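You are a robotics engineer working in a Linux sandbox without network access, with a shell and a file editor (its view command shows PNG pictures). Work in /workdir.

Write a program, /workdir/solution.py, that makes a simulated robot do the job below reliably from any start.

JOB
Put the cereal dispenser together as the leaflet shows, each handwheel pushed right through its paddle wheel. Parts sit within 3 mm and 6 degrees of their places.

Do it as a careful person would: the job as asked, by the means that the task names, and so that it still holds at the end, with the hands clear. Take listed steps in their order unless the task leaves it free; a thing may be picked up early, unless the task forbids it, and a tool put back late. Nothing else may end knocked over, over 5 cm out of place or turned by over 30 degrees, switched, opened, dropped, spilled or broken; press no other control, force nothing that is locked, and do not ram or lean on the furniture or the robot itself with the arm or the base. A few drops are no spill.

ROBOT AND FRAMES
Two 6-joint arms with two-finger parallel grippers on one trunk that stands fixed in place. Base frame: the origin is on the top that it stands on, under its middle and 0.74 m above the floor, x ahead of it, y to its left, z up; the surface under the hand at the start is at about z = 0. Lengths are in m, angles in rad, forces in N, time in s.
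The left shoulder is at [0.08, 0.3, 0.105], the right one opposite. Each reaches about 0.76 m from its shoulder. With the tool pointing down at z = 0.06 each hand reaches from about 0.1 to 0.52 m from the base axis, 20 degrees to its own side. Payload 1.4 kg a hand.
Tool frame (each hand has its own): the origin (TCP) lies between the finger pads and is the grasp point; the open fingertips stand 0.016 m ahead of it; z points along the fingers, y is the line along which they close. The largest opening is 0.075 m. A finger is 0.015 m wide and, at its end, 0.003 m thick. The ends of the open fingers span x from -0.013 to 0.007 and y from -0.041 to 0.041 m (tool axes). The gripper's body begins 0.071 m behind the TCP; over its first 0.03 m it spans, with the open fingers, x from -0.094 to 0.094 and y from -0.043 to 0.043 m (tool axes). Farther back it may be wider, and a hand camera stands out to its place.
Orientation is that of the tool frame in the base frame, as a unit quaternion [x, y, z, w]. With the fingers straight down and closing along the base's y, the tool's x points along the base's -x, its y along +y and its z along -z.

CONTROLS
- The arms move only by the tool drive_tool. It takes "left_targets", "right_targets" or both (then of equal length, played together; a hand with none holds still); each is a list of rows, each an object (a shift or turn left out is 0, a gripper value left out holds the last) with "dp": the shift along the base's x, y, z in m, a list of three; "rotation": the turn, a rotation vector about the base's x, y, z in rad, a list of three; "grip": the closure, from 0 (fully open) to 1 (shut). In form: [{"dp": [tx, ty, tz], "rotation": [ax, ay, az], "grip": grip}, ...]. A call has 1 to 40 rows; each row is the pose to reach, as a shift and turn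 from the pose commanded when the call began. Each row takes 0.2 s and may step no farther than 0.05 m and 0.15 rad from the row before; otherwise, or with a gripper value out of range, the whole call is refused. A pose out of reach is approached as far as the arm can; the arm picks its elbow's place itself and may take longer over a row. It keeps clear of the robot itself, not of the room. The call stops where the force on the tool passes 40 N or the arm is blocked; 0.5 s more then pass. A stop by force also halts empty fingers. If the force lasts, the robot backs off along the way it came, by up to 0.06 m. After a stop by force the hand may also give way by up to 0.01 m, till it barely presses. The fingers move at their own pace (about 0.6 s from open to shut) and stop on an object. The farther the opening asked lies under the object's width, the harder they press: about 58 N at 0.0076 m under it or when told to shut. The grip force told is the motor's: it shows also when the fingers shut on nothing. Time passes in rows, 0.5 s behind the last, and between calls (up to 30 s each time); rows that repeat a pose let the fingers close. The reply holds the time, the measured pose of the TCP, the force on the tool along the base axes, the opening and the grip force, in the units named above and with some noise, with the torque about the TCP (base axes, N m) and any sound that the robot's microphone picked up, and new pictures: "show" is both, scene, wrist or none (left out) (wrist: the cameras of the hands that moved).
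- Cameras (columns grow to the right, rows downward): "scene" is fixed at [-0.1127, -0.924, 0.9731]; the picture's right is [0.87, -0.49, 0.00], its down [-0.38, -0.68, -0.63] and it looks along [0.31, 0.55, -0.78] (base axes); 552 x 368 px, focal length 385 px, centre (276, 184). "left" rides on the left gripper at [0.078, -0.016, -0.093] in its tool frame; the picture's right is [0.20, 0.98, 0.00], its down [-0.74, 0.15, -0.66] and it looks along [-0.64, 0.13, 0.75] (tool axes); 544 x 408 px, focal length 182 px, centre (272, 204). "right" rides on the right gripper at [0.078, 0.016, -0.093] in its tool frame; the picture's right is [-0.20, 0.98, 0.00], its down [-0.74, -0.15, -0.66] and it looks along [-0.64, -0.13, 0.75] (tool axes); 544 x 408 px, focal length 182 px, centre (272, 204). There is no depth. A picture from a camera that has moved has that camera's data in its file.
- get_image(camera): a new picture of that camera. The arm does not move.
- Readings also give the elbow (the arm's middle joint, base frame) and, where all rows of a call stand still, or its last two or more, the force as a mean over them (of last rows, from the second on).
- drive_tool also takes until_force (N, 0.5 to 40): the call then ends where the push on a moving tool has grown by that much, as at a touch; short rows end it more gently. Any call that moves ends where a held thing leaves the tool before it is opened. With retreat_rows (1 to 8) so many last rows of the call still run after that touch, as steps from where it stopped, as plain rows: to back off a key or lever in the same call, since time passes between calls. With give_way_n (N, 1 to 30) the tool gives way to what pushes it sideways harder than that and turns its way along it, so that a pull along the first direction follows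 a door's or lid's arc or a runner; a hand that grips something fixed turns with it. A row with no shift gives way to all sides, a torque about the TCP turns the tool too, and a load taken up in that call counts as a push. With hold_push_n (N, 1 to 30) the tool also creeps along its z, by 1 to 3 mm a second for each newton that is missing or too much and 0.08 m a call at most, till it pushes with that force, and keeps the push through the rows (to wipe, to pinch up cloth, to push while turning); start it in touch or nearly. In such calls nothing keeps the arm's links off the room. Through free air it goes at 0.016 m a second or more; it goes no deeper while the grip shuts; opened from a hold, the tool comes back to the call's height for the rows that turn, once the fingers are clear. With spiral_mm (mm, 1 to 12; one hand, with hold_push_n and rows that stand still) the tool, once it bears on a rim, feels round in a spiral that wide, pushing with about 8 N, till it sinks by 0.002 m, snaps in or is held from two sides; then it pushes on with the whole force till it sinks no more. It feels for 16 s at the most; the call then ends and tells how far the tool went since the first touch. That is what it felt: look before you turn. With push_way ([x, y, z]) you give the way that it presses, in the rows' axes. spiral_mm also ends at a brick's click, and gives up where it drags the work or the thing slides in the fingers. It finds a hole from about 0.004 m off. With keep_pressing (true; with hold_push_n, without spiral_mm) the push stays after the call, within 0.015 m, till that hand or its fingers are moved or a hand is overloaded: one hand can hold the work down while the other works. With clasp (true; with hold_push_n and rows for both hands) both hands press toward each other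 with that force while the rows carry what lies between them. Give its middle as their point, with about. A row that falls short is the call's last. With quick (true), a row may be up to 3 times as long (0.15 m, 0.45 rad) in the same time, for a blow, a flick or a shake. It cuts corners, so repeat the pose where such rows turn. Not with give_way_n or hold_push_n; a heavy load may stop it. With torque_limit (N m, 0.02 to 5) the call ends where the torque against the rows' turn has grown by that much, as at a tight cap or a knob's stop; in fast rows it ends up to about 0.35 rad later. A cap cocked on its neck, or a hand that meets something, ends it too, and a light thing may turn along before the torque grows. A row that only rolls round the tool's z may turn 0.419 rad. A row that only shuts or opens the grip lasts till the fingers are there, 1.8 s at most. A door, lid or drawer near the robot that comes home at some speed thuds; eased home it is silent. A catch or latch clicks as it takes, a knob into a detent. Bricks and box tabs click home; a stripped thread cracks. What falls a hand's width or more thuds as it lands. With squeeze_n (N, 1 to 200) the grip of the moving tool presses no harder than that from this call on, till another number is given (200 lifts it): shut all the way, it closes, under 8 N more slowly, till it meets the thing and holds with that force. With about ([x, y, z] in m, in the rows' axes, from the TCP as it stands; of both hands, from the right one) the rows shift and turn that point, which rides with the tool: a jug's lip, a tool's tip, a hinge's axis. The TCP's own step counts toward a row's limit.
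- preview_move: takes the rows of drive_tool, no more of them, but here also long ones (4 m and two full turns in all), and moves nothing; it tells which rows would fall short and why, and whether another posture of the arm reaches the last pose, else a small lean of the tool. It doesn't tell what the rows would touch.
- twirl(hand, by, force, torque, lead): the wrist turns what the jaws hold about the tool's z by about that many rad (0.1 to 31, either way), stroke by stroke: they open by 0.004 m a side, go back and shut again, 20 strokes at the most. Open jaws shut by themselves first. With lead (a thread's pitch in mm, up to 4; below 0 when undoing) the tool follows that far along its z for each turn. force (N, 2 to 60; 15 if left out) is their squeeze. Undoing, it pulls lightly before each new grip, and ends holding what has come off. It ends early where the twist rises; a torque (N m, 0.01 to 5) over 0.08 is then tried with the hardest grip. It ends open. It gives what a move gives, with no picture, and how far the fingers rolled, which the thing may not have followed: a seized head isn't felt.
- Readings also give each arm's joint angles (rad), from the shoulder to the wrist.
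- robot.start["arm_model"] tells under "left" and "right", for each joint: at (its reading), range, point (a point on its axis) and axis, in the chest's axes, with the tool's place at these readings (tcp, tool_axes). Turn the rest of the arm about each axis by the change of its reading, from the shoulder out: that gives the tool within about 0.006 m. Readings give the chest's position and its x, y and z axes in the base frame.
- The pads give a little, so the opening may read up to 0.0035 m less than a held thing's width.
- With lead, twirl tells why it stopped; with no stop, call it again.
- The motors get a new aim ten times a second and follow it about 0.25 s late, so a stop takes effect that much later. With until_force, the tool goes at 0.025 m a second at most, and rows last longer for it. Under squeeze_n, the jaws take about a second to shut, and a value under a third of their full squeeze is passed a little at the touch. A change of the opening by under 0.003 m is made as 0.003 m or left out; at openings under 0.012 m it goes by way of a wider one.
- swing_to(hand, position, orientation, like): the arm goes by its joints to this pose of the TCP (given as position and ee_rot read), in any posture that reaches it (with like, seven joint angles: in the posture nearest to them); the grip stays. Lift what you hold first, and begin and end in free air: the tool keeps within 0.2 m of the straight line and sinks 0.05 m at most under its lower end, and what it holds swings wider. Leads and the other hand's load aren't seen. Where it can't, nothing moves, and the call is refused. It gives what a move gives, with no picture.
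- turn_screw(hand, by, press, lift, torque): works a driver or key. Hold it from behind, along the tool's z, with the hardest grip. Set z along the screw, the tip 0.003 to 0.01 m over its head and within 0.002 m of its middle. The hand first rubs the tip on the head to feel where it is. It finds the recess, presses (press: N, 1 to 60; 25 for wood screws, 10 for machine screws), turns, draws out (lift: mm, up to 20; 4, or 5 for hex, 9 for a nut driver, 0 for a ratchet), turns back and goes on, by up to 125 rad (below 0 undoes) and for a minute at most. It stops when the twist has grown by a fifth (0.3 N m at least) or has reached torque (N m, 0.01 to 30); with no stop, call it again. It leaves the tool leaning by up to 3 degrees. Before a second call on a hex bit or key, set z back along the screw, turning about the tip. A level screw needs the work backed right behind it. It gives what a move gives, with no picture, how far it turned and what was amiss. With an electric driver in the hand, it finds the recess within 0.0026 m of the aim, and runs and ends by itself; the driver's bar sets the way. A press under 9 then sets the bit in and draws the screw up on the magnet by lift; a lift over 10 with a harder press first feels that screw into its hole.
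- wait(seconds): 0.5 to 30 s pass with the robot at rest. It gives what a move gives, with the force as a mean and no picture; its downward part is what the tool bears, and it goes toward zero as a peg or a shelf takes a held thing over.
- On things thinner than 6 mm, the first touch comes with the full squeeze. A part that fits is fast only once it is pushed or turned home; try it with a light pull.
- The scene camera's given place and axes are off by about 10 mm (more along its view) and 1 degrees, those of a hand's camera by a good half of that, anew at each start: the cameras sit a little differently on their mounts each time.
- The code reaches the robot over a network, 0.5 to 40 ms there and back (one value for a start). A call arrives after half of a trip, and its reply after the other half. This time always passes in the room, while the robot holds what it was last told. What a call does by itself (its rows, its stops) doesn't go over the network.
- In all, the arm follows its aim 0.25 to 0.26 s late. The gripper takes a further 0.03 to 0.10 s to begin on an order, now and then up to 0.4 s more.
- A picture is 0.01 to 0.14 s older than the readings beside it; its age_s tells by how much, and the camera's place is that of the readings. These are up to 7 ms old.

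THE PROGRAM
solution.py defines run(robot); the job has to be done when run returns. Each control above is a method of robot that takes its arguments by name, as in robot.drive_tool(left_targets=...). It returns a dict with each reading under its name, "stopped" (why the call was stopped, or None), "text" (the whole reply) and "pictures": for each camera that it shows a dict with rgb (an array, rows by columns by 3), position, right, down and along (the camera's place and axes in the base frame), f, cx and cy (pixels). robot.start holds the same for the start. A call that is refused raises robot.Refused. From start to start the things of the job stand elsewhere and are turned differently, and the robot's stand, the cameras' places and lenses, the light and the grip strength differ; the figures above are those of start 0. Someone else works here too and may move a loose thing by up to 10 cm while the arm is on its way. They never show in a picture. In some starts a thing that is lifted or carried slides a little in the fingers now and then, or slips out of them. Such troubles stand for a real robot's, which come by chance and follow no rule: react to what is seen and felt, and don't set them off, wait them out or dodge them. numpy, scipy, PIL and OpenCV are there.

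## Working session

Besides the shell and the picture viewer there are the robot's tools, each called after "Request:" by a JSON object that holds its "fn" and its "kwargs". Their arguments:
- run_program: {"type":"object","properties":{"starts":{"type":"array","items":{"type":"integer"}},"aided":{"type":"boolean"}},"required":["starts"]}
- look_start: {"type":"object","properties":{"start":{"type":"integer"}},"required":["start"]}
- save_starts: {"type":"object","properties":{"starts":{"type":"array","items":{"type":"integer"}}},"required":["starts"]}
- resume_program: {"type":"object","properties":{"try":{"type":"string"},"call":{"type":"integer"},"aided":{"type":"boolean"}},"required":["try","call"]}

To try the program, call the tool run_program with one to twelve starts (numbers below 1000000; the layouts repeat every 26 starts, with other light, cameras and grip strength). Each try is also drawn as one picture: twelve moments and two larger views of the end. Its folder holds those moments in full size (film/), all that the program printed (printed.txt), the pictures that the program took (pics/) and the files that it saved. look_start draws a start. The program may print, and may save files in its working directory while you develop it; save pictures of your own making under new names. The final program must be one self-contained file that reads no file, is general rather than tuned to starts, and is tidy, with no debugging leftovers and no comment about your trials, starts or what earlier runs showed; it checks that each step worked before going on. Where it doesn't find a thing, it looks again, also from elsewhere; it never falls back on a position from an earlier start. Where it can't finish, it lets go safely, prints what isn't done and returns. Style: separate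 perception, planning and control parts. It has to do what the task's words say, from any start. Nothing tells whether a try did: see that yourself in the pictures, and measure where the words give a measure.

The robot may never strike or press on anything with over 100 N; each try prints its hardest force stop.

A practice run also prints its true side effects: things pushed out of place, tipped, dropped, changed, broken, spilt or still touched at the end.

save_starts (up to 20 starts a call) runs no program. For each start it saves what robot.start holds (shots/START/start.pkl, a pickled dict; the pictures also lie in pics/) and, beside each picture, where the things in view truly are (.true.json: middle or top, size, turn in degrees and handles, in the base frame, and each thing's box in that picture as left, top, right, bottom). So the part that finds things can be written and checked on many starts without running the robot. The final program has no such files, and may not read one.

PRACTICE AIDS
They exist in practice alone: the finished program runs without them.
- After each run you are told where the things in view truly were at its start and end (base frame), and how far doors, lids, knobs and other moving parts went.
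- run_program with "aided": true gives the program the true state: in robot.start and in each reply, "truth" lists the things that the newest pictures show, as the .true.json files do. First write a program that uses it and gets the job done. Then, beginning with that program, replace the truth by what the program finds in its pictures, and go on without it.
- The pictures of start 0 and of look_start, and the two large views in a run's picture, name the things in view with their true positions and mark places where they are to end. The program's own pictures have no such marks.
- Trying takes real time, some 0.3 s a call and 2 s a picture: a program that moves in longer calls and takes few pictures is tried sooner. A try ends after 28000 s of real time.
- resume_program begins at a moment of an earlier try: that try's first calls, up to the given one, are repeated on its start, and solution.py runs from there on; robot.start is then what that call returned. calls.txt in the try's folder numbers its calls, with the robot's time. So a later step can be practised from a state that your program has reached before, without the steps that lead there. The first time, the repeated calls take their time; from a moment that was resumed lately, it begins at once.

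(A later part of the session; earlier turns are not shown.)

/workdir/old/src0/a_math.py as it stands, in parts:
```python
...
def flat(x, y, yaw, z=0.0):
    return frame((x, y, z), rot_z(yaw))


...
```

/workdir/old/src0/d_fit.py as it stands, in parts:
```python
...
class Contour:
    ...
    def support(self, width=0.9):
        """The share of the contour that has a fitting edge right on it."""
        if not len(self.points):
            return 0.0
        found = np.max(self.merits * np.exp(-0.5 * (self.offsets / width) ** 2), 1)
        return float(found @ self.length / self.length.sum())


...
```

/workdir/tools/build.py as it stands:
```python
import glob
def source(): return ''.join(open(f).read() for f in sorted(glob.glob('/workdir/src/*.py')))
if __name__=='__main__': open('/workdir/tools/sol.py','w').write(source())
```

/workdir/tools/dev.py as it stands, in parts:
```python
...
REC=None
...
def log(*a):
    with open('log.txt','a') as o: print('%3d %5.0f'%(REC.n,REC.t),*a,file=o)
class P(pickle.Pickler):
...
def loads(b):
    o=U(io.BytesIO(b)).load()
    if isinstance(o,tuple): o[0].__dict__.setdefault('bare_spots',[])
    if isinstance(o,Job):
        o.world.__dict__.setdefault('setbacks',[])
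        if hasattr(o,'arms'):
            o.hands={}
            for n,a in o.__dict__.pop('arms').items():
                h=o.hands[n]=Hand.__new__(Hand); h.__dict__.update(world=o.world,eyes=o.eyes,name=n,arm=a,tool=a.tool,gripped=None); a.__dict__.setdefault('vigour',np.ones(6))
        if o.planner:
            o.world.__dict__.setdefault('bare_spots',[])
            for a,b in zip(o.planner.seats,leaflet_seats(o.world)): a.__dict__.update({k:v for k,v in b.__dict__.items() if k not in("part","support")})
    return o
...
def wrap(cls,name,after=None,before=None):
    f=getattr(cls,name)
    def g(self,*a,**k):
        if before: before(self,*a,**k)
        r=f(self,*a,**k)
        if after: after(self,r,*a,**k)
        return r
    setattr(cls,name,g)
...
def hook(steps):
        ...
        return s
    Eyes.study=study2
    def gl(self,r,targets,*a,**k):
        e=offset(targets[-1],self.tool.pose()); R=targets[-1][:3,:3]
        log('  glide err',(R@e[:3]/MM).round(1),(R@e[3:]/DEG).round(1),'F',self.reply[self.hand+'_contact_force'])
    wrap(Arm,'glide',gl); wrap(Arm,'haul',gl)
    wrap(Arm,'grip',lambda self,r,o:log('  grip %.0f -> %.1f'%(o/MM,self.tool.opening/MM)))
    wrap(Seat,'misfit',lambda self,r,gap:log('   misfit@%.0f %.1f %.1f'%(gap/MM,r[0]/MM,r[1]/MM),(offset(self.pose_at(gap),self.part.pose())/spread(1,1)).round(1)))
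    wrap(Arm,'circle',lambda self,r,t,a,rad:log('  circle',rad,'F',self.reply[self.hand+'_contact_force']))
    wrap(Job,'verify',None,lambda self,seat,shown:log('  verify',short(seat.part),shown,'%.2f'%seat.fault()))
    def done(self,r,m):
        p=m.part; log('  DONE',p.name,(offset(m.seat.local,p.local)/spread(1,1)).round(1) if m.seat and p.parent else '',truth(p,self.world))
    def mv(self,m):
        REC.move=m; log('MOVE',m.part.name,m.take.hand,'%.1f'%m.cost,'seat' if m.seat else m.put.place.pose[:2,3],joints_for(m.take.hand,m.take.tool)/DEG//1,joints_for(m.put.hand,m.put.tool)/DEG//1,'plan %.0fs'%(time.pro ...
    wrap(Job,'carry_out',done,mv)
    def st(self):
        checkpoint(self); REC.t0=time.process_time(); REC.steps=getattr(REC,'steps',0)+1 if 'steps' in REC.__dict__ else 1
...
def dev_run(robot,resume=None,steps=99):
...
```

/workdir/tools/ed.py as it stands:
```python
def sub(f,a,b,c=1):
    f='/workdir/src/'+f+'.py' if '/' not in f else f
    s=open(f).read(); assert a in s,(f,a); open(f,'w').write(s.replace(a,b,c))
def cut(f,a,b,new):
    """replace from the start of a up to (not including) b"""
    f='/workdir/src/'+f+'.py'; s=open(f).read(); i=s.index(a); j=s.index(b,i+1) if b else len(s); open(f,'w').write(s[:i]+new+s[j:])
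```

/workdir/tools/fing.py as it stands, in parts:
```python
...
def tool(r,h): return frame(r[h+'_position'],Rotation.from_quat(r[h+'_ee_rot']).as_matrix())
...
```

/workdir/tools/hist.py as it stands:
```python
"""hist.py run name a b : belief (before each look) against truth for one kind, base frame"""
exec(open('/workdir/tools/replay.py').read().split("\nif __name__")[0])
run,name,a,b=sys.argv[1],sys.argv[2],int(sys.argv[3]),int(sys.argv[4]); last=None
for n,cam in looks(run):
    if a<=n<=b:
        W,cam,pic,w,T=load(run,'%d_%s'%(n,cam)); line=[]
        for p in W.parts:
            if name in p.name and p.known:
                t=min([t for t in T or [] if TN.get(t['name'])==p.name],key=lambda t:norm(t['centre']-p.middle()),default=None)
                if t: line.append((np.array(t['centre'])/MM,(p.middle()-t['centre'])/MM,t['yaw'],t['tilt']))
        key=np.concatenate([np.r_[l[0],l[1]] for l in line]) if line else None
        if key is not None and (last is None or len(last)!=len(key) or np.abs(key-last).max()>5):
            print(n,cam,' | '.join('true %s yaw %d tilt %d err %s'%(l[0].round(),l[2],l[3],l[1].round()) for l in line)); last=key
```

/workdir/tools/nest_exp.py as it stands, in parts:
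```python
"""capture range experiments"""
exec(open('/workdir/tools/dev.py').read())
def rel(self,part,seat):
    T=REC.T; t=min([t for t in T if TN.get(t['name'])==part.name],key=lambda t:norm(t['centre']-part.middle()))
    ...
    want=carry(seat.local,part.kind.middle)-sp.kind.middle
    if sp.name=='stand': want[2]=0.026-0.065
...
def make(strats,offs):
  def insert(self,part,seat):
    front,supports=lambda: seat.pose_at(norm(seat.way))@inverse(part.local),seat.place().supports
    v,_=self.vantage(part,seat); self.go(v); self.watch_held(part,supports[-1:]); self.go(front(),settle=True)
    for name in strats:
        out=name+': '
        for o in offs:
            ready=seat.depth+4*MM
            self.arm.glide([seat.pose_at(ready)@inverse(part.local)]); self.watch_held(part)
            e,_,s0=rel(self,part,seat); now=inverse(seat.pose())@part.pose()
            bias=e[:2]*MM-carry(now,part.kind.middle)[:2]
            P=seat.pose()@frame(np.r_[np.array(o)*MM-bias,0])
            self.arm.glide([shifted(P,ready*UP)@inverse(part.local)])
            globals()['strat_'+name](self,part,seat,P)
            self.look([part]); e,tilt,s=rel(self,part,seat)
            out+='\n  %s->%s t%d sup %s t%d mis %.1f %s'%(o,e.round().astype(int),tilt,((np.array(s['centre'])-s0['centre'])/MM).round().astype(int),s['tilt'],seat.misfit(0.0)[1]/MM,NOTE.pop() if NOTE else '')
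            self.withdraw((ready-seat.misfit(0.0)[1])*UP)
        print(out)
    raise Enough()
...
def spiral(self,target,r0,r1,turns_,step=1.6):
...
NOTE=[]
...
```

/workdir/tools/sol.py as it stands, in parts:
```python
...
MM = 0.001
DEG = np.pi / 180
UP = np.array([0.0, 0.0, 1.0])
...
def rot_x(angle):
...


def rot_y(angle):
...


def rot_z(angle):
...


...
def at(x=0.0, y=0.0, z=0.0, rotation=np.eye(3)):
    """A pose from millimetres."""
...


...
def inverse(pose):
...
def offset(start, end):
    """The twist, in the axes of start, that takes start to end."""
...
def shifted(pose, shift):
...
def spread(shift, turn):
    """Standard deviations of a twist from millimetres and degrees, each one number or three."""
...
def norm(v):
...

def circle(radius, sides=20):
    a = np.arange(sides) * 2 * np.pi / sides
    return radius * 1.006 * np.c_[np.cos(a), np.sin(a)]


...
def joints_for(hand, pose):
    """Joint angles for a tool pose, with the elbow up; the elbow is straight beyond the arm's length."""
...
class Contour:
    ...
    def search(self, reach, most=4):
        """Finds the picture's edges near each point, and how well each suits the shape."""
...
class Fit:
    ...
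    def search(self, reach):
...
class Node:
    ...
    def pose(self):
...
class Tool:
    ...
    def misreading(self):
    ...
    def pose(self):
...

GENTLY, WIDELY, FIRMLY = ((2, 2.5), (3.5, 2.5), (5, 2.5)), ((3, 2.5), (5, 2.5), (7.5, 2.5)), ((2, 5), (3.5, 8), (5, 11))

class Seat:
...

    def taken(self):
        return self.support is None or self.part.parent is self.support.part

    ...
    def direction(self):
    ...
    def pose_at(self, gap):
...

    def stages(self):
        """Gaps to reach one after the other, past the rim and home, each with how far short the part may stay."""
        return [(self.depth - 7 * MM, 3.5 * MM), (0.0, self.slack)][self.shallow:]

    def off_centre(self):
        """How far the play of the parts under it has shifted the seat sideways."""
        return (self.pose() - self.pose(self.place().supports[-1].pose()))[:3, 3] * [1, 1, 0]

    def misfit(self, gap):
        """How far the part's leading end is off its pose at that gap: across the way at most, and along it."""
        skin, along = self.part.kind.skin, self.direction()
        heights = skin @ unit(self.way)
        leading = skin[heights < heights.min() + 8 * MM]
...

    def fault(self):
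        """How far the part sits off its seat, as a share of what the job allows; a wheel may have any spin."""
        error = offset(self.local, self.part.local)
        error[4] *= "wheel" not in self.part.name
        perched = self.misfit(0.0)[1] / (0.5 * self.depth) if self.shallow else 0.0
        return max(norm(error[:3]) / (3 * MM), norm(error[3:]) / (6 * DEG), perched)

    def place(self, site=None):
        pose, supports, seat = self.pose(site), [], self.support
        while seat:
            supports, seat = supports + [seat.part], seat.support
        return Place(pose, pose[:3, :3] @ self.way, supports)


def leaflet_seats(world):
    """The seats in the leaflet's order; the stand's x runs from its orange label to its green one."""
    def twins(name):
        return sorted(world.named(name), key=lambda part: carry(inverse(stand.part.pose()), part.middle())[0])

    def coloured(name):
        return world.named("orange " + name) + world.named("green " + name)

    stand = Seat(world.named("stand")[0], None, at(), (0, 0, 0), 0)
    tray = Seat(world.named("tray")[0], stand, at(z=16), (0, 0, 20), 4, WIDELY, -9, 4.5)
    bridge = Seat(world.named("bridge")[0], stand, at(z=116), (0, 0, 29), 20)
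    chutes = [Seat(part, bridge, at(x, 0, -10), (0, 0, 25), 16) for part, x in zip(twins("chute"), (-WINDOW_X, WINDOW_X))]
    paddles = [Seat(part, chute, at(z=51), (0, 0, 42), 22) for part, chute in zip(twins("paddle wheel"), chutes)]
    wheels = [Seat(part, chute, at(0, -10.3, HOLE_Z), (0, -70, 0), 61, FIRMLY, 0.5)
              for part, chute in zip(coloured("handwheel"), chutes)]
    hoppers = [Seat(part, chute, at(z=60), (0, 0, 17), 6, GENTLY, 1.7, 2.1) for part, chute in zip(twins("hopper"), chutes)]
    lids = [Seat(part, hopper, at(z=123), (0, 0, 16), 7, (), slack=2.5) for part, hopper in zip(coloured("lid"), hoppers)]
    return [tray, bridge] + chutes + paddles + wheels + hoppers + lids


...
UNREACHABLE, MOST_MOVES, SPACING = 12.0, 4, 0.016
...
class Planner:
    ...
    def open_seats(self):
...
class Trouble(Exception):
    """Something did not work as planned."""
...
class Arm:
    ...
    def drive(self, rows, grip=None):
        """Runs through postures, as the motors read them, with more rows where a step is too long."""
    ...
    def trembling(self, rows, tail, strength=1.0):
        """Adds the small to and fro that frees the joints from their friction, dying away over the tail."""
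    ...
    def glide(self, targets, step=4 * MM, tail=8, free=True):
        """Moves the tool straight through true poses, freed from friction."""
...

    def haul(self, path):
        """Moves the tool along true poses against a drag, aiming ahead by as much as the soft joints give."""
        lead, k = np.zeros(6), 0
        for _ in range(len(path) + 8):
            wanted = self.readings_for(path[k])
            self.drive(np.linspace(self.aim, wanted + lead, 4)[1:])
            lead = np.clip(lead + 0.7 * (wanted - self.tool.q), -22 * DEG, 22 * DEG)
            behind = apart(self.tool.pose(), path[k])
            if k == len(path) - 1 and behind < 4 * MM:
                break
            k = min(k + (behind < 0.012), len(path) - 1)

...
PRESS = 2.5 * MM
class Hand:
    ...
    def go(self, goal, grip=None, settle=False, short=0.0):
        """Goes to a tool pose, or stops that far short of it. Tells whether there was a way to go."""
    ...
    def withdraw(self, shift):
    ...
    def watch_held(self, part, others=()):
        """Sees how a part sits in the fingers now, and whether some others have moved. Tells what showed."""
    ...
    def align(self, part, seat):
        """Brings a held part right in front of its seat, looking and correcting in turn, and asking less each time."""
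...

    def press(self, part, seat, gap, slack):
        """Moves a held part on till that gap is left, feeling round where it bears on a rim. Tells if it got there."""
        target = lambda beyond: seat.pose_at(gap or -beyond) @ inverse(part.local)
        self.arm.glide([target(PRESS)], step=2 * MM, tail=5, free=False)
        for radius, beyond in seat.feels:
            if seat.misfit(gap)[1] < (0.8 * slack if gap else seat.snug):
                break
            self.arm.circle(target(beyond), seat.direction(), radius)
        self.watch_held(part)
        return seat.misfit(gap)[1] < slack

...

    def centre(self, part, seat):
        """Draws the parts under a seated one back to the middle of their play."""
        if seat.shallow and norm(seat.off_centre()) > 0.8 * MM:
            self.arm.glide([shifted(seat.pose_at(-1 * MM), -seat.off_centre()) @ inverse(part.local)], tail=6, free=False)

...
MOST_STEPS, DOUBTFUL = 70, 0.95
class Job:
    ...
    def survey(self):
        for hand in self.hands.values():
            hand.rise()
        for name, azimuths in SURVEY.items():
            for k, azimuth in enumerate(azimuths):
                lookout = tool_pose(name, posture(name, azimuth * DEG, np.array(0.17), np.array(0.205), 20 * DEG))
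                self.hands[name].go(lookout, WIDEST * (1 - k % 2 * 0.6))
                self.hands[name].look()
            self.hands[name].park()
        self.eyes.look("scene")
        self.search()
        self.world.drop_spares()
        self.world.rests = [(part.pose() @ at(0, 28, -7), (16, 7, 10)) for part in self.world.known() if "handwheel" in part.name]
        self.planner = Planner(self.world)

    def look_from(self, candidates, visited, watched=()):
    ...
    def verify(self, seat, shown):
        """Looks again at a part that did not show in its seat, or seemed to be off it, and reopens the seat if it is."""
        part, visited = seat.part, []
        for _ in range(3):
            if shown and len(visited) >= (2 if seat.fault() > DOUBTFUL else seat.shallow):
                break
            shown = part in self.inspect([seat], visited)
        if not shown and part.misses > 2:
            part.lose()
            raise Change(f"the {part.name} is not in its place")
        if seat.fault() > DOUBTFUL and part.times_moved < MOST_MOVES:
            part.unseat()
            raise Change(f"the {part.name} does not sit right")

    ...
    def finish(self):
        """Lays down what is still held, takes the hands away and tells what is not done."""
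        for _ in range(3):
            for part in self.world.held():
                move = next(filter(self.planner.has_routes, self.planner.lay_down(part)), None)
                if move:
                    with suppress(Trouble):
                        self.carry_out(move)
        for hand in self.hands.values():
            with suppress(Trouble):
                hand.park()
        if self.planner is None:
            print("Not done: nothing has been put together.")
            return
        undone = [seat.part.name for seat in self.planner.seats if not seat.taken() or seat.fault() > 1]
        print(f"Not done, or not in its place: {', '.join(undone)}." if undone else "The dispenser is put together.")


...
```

```bash
cd /workdir && export OMP_NUM_THREADS=1; python3 tools/hist.py 039_start24 hopper 353 600 | cut -c1-170 | tail -8; cat >> tools/nest_exp.py <<'E'
def strat_W(self,part,seat,P,half=(100,40),rise=7.5,inward=5,push=4,low=-1.5):
    hand=inverse(P)@self.tool.pose(); signs=np.where(hand[:2,3]>=0,1,-1); corner=at(*(signs*half)); notes=[signs]
    def target(inw,height,lean):
        a=lean*rise/(2*np.array(half))
        return P@corner@at(*(-signs*inw),height,rot_x(-signs[1]*a[1])@rot_y(signs[0]*a[0]))@inverse(corner)@inverse(part.local)
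    for t in (target(inward,seat.depth/MM+3,1),target(inward,low,1),target(-push,low,1),target(-push,-1.5,0)):
        self.arm.glide([t],step=2*MM,tail=2,free=False); r=self.eyes.robot.get_image(camera=self.name); e,tilt,s=rel(self,part,seat)
        tr=[t for t in REC.T if t['name']=='crumb tray'][0]
        notes.append('%s t%d z%s k%s'%(e.round().astype(int),tilt,[round(z*1000)-16 for z in tr['foot_top_z']],(offset(P,part.pose())/spread(1,1)).round(1)))
    NOTE.append('\n     '+'\n     '.join(map(str,notes)))
E
cat > solution.py <<'E'
exec(open('/workdir/tools/nest_exp.py').read())
def run(robot):
    make('W',[(0,0)]*7)
    dev_run(robot,('031_start25',45),2)
E
```

```text
502 right true [ 288. -137.  239.] yaw 179 tilt 6 err [-8. -1. -8.] | true [ 285. -262.  238.] yaw -84 tilt 1 err [8. 4. 2.]
508 right true [ 288. -137.  239.] yaw 179 tilt 6 err [-8. -1. -8.] | true [ 290. -266.  237.] yaw -84 tilt 2 err [10.  5.  2.]
517 right true [ 287. -137.  239.] yaw 179 tilt 6 err [-7. -1. -8.] | true [ 290. -258.  237.] yaw -84 tilt 2 err [8. 4. 1.]
526 right true [ 287. -137.  239.] yaw 179 tilt 6 err [-7. -1. -8.] | true [ 290. -265.  237.] yaw -83 tilt 2 err [10.  5.  1.]
529 right true [ 287. -137.  239.] yaw 179 tilt 5 err [-7. -1. -8.] | true [ 285. -261.  239.] yaw -83 tilt 1 err [9. 4. 4.]
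535 right true [ 286. -138.  239.] yaw 180 tilt 5 err [-6. -0. -8.] | true [ 291. -257.  237.] yaw -84 tilt 0 err [10.  4.  2.]
538 right true [ 286. -138.  239.] yaw 180 tilt 5 err [-6. -0. -8.] | true [ 286. -262.  239.] yaw -84 tilt 1 err [8. 4. 3.]
571 right true [ 287. -137.  239.] yaw 180 tilt 5 err [-7. -1. -8.] | true [ 289. -254.  238.] yaw -84 tilt 1 err [10.  3.  1.]
```

Request:
{"fn": "resume_program", "kwargs": {"try": "031_start25", "call": 45, "aided": true}}

```text
start 25: the program ran to its end; ended at 250 s after 107 calls; force stops 0; side effects: cd tray is still touched; picture: runs/040_start25/film.png
truly, at the start (base frame, m): dispenser stand middle [0.278, -0.298, 0.065], turned -80.0 degrees; crumb tray middle [0.226, -0.789, 0.01], turned 25.0 degrees; dispenser bridge middle [0.313, 0.207, 0.006], turned -10.0 degrees; dispenser chute middle [0.193, -0.093, 0.033], turned -123.0 degrees; paddle wheel middle [0.201, -0.001, 0.019], turned -100.0 degrees; orange handwheel middle [0.217, 0.062, 0.017], turned -90.0 degrees; cereal hopper middle [0.359, -0.078, 0.065], turned -99.0 degrees; orange hopper lid middle [0.353, 0.071, 0.016], turned -95.0 degrees; dispenser chute middle [0.146, -0.367, 0.033], turned -87.0 degrees; paddle wheel middle [0.13, -0.58, 0.019], turned -54.0 degrees; green handwheel middle [0.217, -0.662, 0.017], turned -90.0 degrees; cereal hopper middle [0.319, -0.521, 0.065], turned -96.0 degrees; green hopper lid middle [0.417, -0.656, 0.016], turned -115.0 degrees; dispenser leaflet middle [0.613, 0.073, 0.133], turned -90.0 degrees; card deck middle [0.585, 0.62, 0.01], turned -83.0 degrees
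truly, at the end (base frame, m): dispenser stand middle [0.307, -0.3, 0.065], turned -87.0 degrees; crumb tray middle [0.308, -0.292, 0.033], turned -87.0 degrees; dispenser bridge middle [0.313, 0.207, 0.006], turned -10.0 degrees; dispenser chute middle [0.193, -0.093, 0.033], turned -123.0 degrees; paddle wheel middle [0.201, -0.001, 0.019], turned -100.0 degrees; orange handwheel middle [0.217, 0.062, 0.017], turned -90.0 degrees; cereal hopper middle [0.438, -0.081, 0.065], turned -103.0 degrees; orange hopper lid middle [0.353, 0.071, 0.016], turned -95.0 degrees; dispenser chute middle [0.146, -0.367, 0.033], turned -87.0 degrees; paddle wheel middle [0.13, -0.58, 0.019], turned -54.0 degrees; green handwheel middle [0.217, -0.662, 0.017], turned -90.0 degrees; cereal hopper middle [0.319, -0.521, 0.065], turned -96.0 degrees; green hopper lid middle [0.417, -0.656, 0.016], turned -115.0 degrees; dispenser leaflet middle [0.613, 0.073, 0.133], turned -90.0 degrees
W: 
  (0, 0)->[-1  1  2] t1 sup [0 0 0] t0 mis 1.1 
     [-1  1]
     [ 5 -2 15] t5 z[8, 42] k[ 4.4 -4.4 13.7 -5.7 -1.9  0.2]
     [ 5 -1  8] t6 z[0, 35] k[ 4.8 -4.2  6.2 -5.8 -1.9  0.2]
     [-1  3 10] t6 z[1, 38] k[-1.8  0.1  8.1 -6.  -2.4  0.5]
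     [-1  1  2] t1 z[0, 23] k[-1.7  0.5 -0.2 -0.4 -0.6  0. ]
  (0, 0)->[-1 -1  6] t1 sup [0 0 0] t0 mis 3.9 
     [-1  1]
     [ 5  0 17] t4 z[11, 42] k[ 4.9 -2.6 15.3 -4.5 -1.7  0.3]
     [ 6 -3  9] t5 z[2, 35] k[ 5.4 -4.2  7.4 -5.4 -1.7  0.2]
     [-1  2  9] t5 z[2, 36] k[-2.1  0.4  7.6 -5.4 -2.2  0.5]
     [-1 -1  6] t1 z[5, 27] k[-2.3 -1.1  3.1 -0.4 -0.4  0.1]
  (0, 0)->[1 0 2] t1 sup [0 0 0] t0 mis 1.9 
     [1 1]
     [-3 -1 16] t3 z[11, 40] k[-4.1 -3.1 14.  -4.4  1.9  0.2]
     [-4 -4  9] t4 z[3, 35] k[-5.  -5.1  7.1 -5.2  2.2  0. ]
     [1 2 9] t5 z[2, 36] k[ 0.8  0.4  7.2 -5.7  2.7 -0. ]
     [1 0 2] t1 z[0, 25] k[ 0.4  0.1  0.1 -0.5  1.3  0.3]
  (0, 0)->[1 1 2] t1 sup [0 0 0] t0 mis 1.1 
     [1 1]
     [-2 -1 15] t3 z[11, 40] k[-2.8 -3.5 13.8 -4.6  1.7 -0.1]
     [-3 -4  8] t4 z[3, 34] k[-3.8 -6.   6.6 -5.2  2.  -0.1]
     [1 2 9] t5 z[2, 36] k[ 1.1  0.   7.6 -6.2  2.2 -0.2]
     [1 1 2] t1 z[0, 24] k[ 1.7  0.7 -0.1 -0.6  0.8  0. ]
  (0, 0)->[3 2 5] t0 sup [0 0 0] t0 mis 3.6 
     [1 1]
     [-2 -1 16] t3 z[12, 40] k[-3.  -2.9 14.7 -4.3  1.4 -0. ]
     [-4 -4 11] t4 z[6, 36] k[-4.6 -5.7  9.1 -5.1  1.7 -0.2]
     [ 2  5 10] t4 z[5, 36] k[ 2.4  2.5  8.6 -5.1  1.9 -0.2]
     [3 2 5] t0 z[5, 25] k[ 3.1  1.5  2.7 -0.7  0.3 -0.1]
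  (0, 0)->[1 1 2] t1 sup [0 0 0] t0 mis 1.4 
     [1 1]
     [-3  0 16] t3 z[11, 40] k[-4.1 -2.2 14.2 -4.3  1.7 -0.2]
     [-4 -3 11] t4 z[5, 36] k[-4.7 -4.5  8.8 -4.9  2.  -0.2]
     [ 1  2 10] t5 z[3, 37] k[ 1.1  0.5  7.9 -5.6  2.4 -0.2]
     [1 1 2] t1 z[0, 24] k[ 0.7  0.7  0.1 -0.6  1.   0. ]
  (0, 0)->[-8  1  5] t0 sup [0 0 0] t0 mis 3.5 
     [-1  1]
     [ 5 -1 16] t3 z[11, 41] k[ 5.2 -3.3 14.7 -4.5 -1.7  0.2]
     [ 4 -3 11] t4 z[5, 37] k[ 4.8 -4.9  9.5 -5.1 -2.   0.2]
     [-3  3 10] t4 z[4, 36] k[-2.9  1.   8.8 -5.3 -2.   0.4]
     [-8  1  5] t0 z[4, 25] k[-6.9  1.3  2.6 -0.9  0.3 -0.1]
```

```bash
cd /workdir && grep "glide err" runs/040_start25/log.txt | tail -42 | awk '{ $2=""; print }' | cut -c1-90 | awk 'NR%7==3||NR%7==4||NR%7==5||NR%7==6'; python3 tools/hist.py 039_start24 hopper 353 502 | cut -c1-170 | tail -22 | head -12
```

```text
78  glide err [1.5 0.1 1.5] [ 0.5 -0.9 0.2] F [-2.5, 0.4, -2.6]
80  glide err [ 0.4 -0.5 1.4] [0.4 0.1 0.1] F [3.1, -0.8, -0.6]
82  glide err [-4. -1.8 1.5] [-0.1 0.1 0.5] F [-2.3, -0.4, -1.6]
84  glide err [-4.8 -1.8 4.3] [-0.4 0.4 0.1] F [-1.5, 0.0, 2.3]
91  glide err [ 1.1 -0.4 0.2] [-0.2 -1. 0.3] F [-3.2, 0.3, -1.8]
93  glide err [-0.7 0.2 1.3] [ 0. -0.2 0.1] F [-1.5, 0.2, -1.1]
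95  glide err [-4.1 2.9 0.9] [0.6 0.4 0.1] F [-1.0, 1.5, -2.0]
97  glide err [-3.8 3. 1.3] [1.3 0.6 0.3] F [-0.9, 1.2, -0.1]
104  glide err [ 0.7 -1.9 -0.2] [-0.4 -0.8 0. ] F [-5.1, -0.7, -1.8]
106  glide err [-1.6 -1.1 0.8] [-0.1 -0.2 -0. ] F [-1.9, -0.7, -2.1]
108  glide err [-4.4 2.6 1. ] [-0. 0.8 -0.1] F [-2.7, 1.1, -2.9]
110  glide err [-3.1 1.9 1. ] [0.7 0.7 0. ] F [-0.6, -0.7, -1.2]
117  glide err [ 1.3 -1.6 1. ] [-0.6 -1.1 0.1] F [-2.6, -0.6, -1.5]
119  glide err [-1.3 -0.3 3.3] [-0.4 -0.3 -0.1] F [-2.9, 0.2, -1.7]
121  glide err [-2.2 1.6 2.9] [-0.3 -0.3 -0.1] F [-4.0, 1.6, -0.9]
123  glide err [-2.3 0.6 3.8] [ 0.3 0.7 -0.1] F [2.4, -0.3, 2.9]
130  glide err [ 1.9 -0.7 0.5] [-0.3 -1.1 -0.1] F [0.2, 0.8, -1.0]
132  glide err [-0.2 -0.3 3.2] [-0.1 -0.5 -0.1] F [-2.8, 0.3, -1.4]
134  glide err [-4.1 2.5 1.7] [ 0.3 0.3 -0.1] F [-4.6, 1.4, -1.7]
136  glide err [-3.1 2.7 1.2] [0.9 0.7 0. ] F [0.4, -0.3, -1.9]
143  glide err [ 0.8 -0.3 0.9] [ 0.5 -0.9 0.1] F [-3.8, -0.1, -2.7]
145  glide err [-0.6 0.1 3.7] [ 0.2 -0.3 0.1] F [-1.5, -0.4, -1.4]
147  glide err [-3.6 -1.2 2.9] [ 0.1 -0.1 0.3] F [-5.4, 0.3, -1.7]
149  glide err [-2.5 2.6 3.5] [ 0.3 0.9 -0.1] F [2.1, 0.3, 1.1]
408 right true [ 275. -142.  231.] yaw -172 tilt 0 err [5. 4. 0.] | true [ 287. -262.  231.] yaw -84 tilt 0 err [8. 4. 1.]
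411 right true [ 275. -142.  231.] yaw -172 tilt 0 err [5. 4. 0.] | true [ 287. -263.  240.] yaw -84 tilt 0 err [7. 4. 1.]
418 right true [ 275. -142.  231.] yaw -172 tilt 0 err [5. 4. 0.] | true [ 287. -260.  231.] yaw -84 tilt 0 err [8. 4. 1.]
421 right true [ 275. -142.  231.] yaw -172 tilt 0 err [5. 4. 0.] | true [ 285. -263.  240.] yaw -84 tilt 0 err [8. 4. 1.]
428 right true [ 275. -142.  231.] yaw -172 tilt 0 err [5. 4. 0.] | true [ 290. -264.  238.] yaw -83 tilt 2 err [9. 4. 0.]
431 right true [ 275. -142.  231.] yaw -172 tilt 0 err [5. 4. 0.] | true [ 284. -260.  239.] yaw -83 tilt 0 err [9. 4. 2.]
438 right true [ 276. -142.  231.] yaw -172 tilt 0 err [4. 4. 0.] | true [ 295. -259.  237.] yaw -84 tilt 1 err [8. 5. 1.]
441 right true [ 288. -137.  239.] yaw 179 tilt 7 err [-8. -1. -8.] | true [ 286. -263.  240.] yaw -84 tilt 1 err [9. 3. 2.]
448 right true [ 288. -137.  239.] yaw 179 tilt 7 err [-8. -1. -8.] | true [ 291. -260.  237.] yaw -83 tilt 1 err [8. 5. 1.]
451 right true [ 288. -137.  239.] yaw 179 tilt 7 err [-8. -1. -8.] | true [ 286. -263.  239.] yaw -84 tilt 0 err [8. 4. 2.]
458 right true [ 288. -137.  239.] yaw 179 tilt 6 err [-8. -1. -8.] | true [ 288. -259.  231.] yaw -84 tilt 0 err [8. 5. 1.]
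461 right true [ 288. -137.  239.] yaw 179 tilt 6 err [-8. -1. -8.] | true [ 285. -262.  240.] yaw -84 tilt 0 err [8. 4. 2.]
```

```bash
cd /workdir && export OMP_NUM_THREADS=1 OPENBLAS_NUM_THREADS=1 && cp -r src old/src031 && cat > /tmp/e.py <<'E'
exec(open('/workdir/tools/ed.py').read())
cut('k_plan','GENTLY, WIDELY','    def taken','''GENTLY, FIRMLY = ((2.2, 2.5), (3.2, 2.5), (4.2, 2.5)), ((2, 5), (3.5, 8), (5, 11))


class Seat:
    """Where a part belongs on its support. It comes in against the way, engaging over the last depth of it.

    Till it is snug, the hand feels round in spirals, each with a radius and an aim beyond the seat; a part that has
    none is set between rails. The hand lets go if no more than the slack is left. All is in millimetres.
    """

    def __init__(self, part, support, local, way, depth, feels=GENTLY, snug=3.0, slack=4.0):
        self.part, self.support, self.local = part, support, local
        self.way, self.depth, self.feels, self.snug, self.slack = (np.array(size) * MM for size in (way, depth, feels, snug, slack))
        self.shallow, self.attempts, self.suspect, self.sound = depth < 10, 0, False, False
        self.play = spread((1, 1, 0.4), (0.4, 15 if "wheel" in part.name else 0.4, 0.07 / part.kind.radius))

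''')
cut('k_plan','    def stages','    def off_centre','''    def stages(self):
        """Gaps to reach in turn, past the rim and home, each with the shortfalls that count as snug and as enough."""
        past_rim = (self.depth - 4 * MM, 1.2 * MM, 3 * MM) if self.shallow else (self.depth - 7 * MM, 2.8 * MM, 3.5 * MM)
        return past_rim, (0.0, self.snug, self.slack)

    def next_aim(self):
        """Where to try next, across the way: in the middle at first and now and then, else to one side after another."""
        self.attempts += 1
        across = np.linalg.svd(self.direction()[None])[2][1:]
        return (self.attempts % 4 > 1) * 2.2 * MM * rot_z(2.4 * self.attempts)[:2, 0] @ across

''')
cut('k_plan','    def fault','    def place','''    def fault(self):
        """How far the part sits off its seat, as a share of what can be told from a fit; a wheel may have any spin."""
        error = offset(self.local, self.part.local)
        error[4] *= "wheel" not in self.part.name
        error[:2] *= 0.6 if self.part.kind.shape.clear or self.support.part.kind.shape.clear else 1
        perched = self.misfit(0.0)[1] / (0.5 * self.depth) if self.shallow else 0.0
        return max(norm(error[:3]) / (3 * MM), norm(error[3:]) / (6 * DEG), perched)

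''')
sub('k_plan','(0, 0, 20), 4, WIDELY, -9, 4.5)','(0, 0, 20), 5, (), slack=3)')
sub('k_plan','(0, 0, 17), 6, GENTLY, 1.7, 2.1)','(0, 0, 17), 6, GENTLY, 2.5, 3)')
sub('k_plan','(0, 0, 16), 7, (), slack=2.5)','(0, 0, 16), 7, GENTLY, 2.5, 3)')
cut('m_control','    def circle','    def haul','''    def spiral(self, target, along, inner, outer):
        """Leads the tool once round a true pose, ever wider and back to it, across the way along which it presses."""
        count = int(3.5 * (inner + outer) / (1.6 * MM)) + 2
        radii = np.r_[np.linspace(inner, outer, count), outer / 2, 0]
        angles = np.r_[np.linspace(0, 7, count), 7.5, 0]
        shifts = radii[:, None] * np.c_[np.cos(angles), np.sin(angles)] @ np.linalg.svd(along[None])[2][1:]
        self.drive(self.trembling(joints_for(self.hand, shifted(target, shifts)) - self.tool.misreading(), 2))

''')
cut('n_handle','    def press','    def centre','''    def press(self, part, seat, aside, gap, snug, enough):
        """Moves a held part on till that gap is left, feeling round where it bears on a rim. Tells if it got there."""
        target = lambda beyond: shifted(seat.pose_at(gap or -beyond), aside * (gap > 0)) @ inverse(part.local)
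        self.arm.glide([target(PRESS)], step=2 * MM, tail=5, free=False)
        for inner, (outer, beyond) in zip([1 * MM, *seat.feels[:, 0]], seat.feels):
            if seat.misfit(gap)[1] < snug:
                break
            self.arm.spiral(target(beyond), seat.direction(), inner, outer)
        self.watch_held(part)
        return seat.misfit(gap)[1] < enough

    def nest(self, part, seat):
        """Sets a part between low rails: the corner by the hand first, well inside, then against the rails, then flat."""
        half = np.abs(part.kind.skin).max(0)[:2] / MM
        sides = np.where(inverse(part.local)[:2, 3] < 0, -1, 1)
        corner = at(*sides * half)

        def target(outward, height, rise):
            slopes = sides * rise / (2 * half)
            tipped = corner @ at(*sides * outward, height, rot_x(-slopes[1]) @ rot_y(slopes[0])) @ inverse(corner)
            return seat.pose() @ tipped @ inverse(part.local)

        for step in ((-5, 8, 7.5), (-5, -4.5, 7.5), (4.5, -4.5, 7.5), (4, -4, 0), (0, -3, 0)):
            self.arm.glide([target(*step)], step=2 * MM, tail=3, free=False)
        self.watch_held(part)
        return seat.misfit(0.0)[1] < seat.slack

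    def engage(self, part, seat):
        """Takes a part from right in front of its seat into it. A leaning tool gives way outward, so it aims inward."""
        if not len(seat.feels):
            return self.nest(part, seat)
        aside = seat.next_aim() - seat.shallow * 2.5 * MM * self.tool.pose()[:3, 2] * [1, 1, 0]
        return all(self.press(part, seat, aside, *stage) for stage in seat.stages())

    def insert(self, part, seat):
        front, supports = lambda: seat.pose_at(norm(seat.way)) @ inverse(part.local), seat.place().supports
        vantage, in_sight = self.vantage(part, seat)
        self.go(vantage)
        if not set(supports) & set(self.watch_held(part, supports[-1:])) and in_sight:
            raise Trouble(f"the place for the {part.name} does not show")
        self.go(front(), settle=True)
        for _ in range(3):
            self.align(part, seat)
            if self.engage(part, seat):
                return
            self.withdraw((seat.depth + 3 * MM - seat.misfit(0.0)[1]) * seat.direction())
        seat.support.suspect = True
        self.arm.glide([front()], tail=3)
        raise Trouble(f"the {part.name} does not go in")

''')
sub('p_job','''        if seat.fault() > DOUBTFUL and part.times_moved < MOST_MOVES:
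''','''        seat.sound = seat.fault() < DOUBTFUL
        if not seat.sound and part.times_moved < MOST_MOVES:
''')
sub('p_job','''        part, visited = seat.part, []
''','''        part, visited, seat.suspect = seat.part, [], False
''')
sub('p_job','''            self.search()
        if not self.planner.open_seats():''','''            self.search()
            for seat in self.planner.seats:
                if seat.suspect and seat.taken() and not any(part.parent is seat.part for part in self.world.parts):
                    self.verify(seat, False)
        if not self.planner.open_seats():''')
sub('p_job','if not seat.taken() or seat.fault() > 1]','if not (seat.taken() and seat.sound)]')
sub('tools/dev.py',"wrap(Arm,'circle',lambda self,r,t,a,rad:log('  circle',rad,","wrap(Arm,'spiral',lambda self,r,t,a,i,rad:log('  circle',rad,") if 0 else None
sub('/workdir/tools/dev.py',"wrap(Arm,'circle',lambda self,r,t,a,rad:","wrap(Arm,'spiral',lambda self,r,t,a,i,rad:")
sub('/workdir/tools/dev.py','''if k not in("part","support")})''','''if k not in("part","support") and not(k=='sound' and hasattr(a,k))})''')
E
python3 /tmp/e.py; python3 tools/build.py
python3 - <<'E'
s=open('/workdir/tools/nest_exp.py').read()
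s+='''
def strat_N(self,part,seat,P):
    keep=seat.local; seat.local=inverse(seat.support.part.pose())@P; seat.attempts=0; n=REC.n
    ok=self.engage(part,seat); seat.local=keep; NOTE.append('%s %d'%(ok,REC.n-n))
'''
s=s.replace("shifted(P,ready*UP)","shifted(P,ready*seat.direction())").replace("(ready-seat.misfit(0.0)[1])*UP","(ready-seat.misfit(0.0)[1])*seat.direction()")
open('/workdir/tools/nest_exp.py','w').write(s)
E
cat > solution.py <<'E'
exec(open('/workdir/tools/nest_exp.py').read())
def run(robot):
    make('NN',[(0,0),(2,2),(-2,2),(2,-2),(-2,-2),(3,0),(-3,0),(0,3),(0,-3),(4,0),(-4,0),(0,0)])
    dev_run(robot,('031_start25',45),2)
E
```

```text
(no output)
```

Request:
{"fn": "resume_program", "kwargs": {"try": "031_start25", "call": 45, "aided": true}}

```text
start 25: the program ran to its end; ended at 623 s after 280 calls; force stops 0; side effects: cd tray is still touched; picture: runs/041_start25/film.png
truly, at the start (base frame, m): dispenser stand middle [0.278, -0.298, 0.065], turned -80.0 degrees; crumb tray middle [0.226, -0.789, 0.01], turned 25.0 degrees; dispenser bridge middle [0.313, 0.207, 0.006], turned -10.0 degrees; dispenser chute middle [0.193, -0.093, 0.033], turned -123.0 degrees; paddle wheel middle [0.201, -0.001, 0.019], turned -100.0 degrees; orange handwheel middle [0.217, 0.062, 0.017], turned -90.0 degrees; cereal hopper middle [0.359, -0.078, 0.065], turned -99.0 degrees; orange hopper lid middle [0.353, 0.071, 0.016], turned -95.0 degrees; dispenser chute middle [0.146, -0.367, 0.033], turned -87.0 degrees; paddle wheel middle [0.13, -0.58, 0.019], turned -54.0 degrees; green handwheel middle [0.217, -0.662, 0.017], turned -90.0 degrees; cereal hopper middle [0.319, -0.521, 0.065], turned -96.0 degrees; green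 hopper lid middle [0.417, -0.656, 0.016], turned -115.0 degrees; dispenser leaflet middle [0.613, 0.073, 0.133], turned -90.0 degrees; card deck middle [0.585, 0.62, 0.01], turned -83.0 degrees
truly, at the end (base frame, m): dispenser stand middle [0.307, -0.3, 0.065], turned -87.0 degrees; crumb tray middle [0.307, -0.301, 0.033], turned -87.0 degrees; dispenser bridge middle [0.313, 0.207, 0.006], turned -10.0 degrees; dispenser chute middle [0.193, -0.093, 0.033], turned -123.0 degrees; paddle wheel middle [0.201, -0.001, 0.019], turned -100.0 degrees; orange handwheel middle [0.217, 0.062, 0.017], turned -90.0 degrees; cereal hopper middle [0.438, -0.081, 0.065], turned -103.0 degrees; orange hopper lid middle [0.353, 0.071, 0.016], turned -95.0 degrees; dispenser chute middle [0.146, -0.367, 0.033], turned -87.0 degrees; paddle wheel middle [0.13, -0.58, 0.019], turned -54.0 degrees; green handwheel middle [0.217, -0.662, 0.017], turned -90.0 degrees; cereal hopper middle [0.319, -0.521, 0.065], turned -96.0 degrees; green hopper lid middle [0.417, -0.656, 0.016], turned -115.0 degrees
N: 
  (0, 0)->[-1  1  1] t0 sup [0 0 0] t0 mis 0.0 True 6
  (2, 2)->[1 1 0] t0 sup [0 0 0] t0 mis -0.8 True 6
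  (-2, 2)->[-1  1  1] t0 sup [0 0 0] t0 mis -0.2 True 6
  (2, -2)->[ 1 -1  1] t1 sup [0 0 0] t0 mis -0.1 True 6
  (-2, -2)->[-1  0  1] t1 sup [0 0 0] t0 mis 0.8 True 6
  (3, 0)->[1 0 1] t1 sup [0 0 0] t0 mis 0.0 True 6
  (-3, 0)->[-1  1  1] t1 sup [0 0 0] t0 mis 0.4 True 6
  (0, 3)->[0 0 1] t1 sup [0 0 0] t0 mis -0.1 True 6
  (0, -3)->[ 0 -1  2] t2 sup [0 0 0] t0 mis 0.3 True 6
  (4, 0)->[ 1 -1  3] t2 sup [0 0 0] t0 mis 2.6 True 6
  (-4, 0)->[-5 -1  4] t2 sup [0 0 0] t0 mis 3.0 True 6
  (0, 0)->[ 1 -1  2] t1 sup [0 0 0] t0 mis 0.4 True 6
N: 
  (0, 0)->[1 0 1] t1 sup [0 0 0] t0 mis -0.0 True 6
  (2, 2)->[1 1 2] t1 sup [0 0 0] t0 mis 1.1 True 6
  (-2, 2)->[-1  1  1] t1 sup [0 0 0] t0 mis -0.3 True 6
  (2, -2)->[ 1 -4  6] t1 sup [0 0 0] t0 mis 4.1 False 6
  (-2, -2)->[-4 -1  4] t2 sup [0 0 0] t0 mis 3.2 False 6
  (3, 0)->[ 1 -1  3] t2 sup [0 0 0] t0 mis 2.5 True 6
  (-3, 0)->[-3 -1  4] t1 sup [0 0 0] t0 mis 3.1 True 6
  (0, 3)->[1 1 2] t1 sup [0 0 0] t0 mis 1.0 True 6
  (0, -3)->[ 0 -1  1] t2 sup [0 0 0] t0 mis 0.2 True 6
  (4, 0)->[ 1 -1  2] t1 sup [0 0 0] t0 mis 1.7 True 6
  (-4, 0)->[-6 -1  3] t1 sup [0 0 0] t0 mis 2.9 True 6
  (0, 0)->[ 1 -1  2] t1 sup [0 0 0] t0 mis 0.4 True 6
```

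```bash
cd /workdir; ls; ls tools; wc src/*; cat solution.py
```

```text
old
pics
runs
shots
solution.py
src
start0
tools
view
__pycache__
ba.py
bias.py
build.py
cp.py
dbg.py
dev.py
devs.py
dim.json
dims.py
ed.py
fing.py
hist.py
kin0.py
lay.py
lg
lib0.py
meas.py
models.py
mont.py
mv.py
nest_exp.py
plansim.py
raw.py
refine.py
refine2.py
relook.py
replay.py
sitemap.py
sm
sol.py
tr.py
views.py
zoom.py
   128    433   3414 src/a_math.py
    99    607   5056 src/b_shape.py
   103    814   5274 src/c_arm.py
   188   1297   9637 src/d_parts.py
   293   1962  16671 src/e_fit.py
   223   1049   9567 src/f_world.py
   293   1864  17230 src/g_sight.py
   180   1178  10315 src/j_room.py
   454   3245  26890 src/k_plan.py
   162    994   8316 src/m_control.py
   260   1414  13121 src/n_handle.py
   176    759   7743 src/p_job.py
  2559  15616 133234 total
exec(open('/workdir/tools/nest_exp.py').read())
def run(robot):
    make('NN',[(0,0),(2,2),(-2,2),(2,-2),(-2,-2),(3,0),(-3,0),(0,3),(0,-3),(4,0),(-4,0),(0,0)])
    dev_run(robot,('031_start25',45),2)
```

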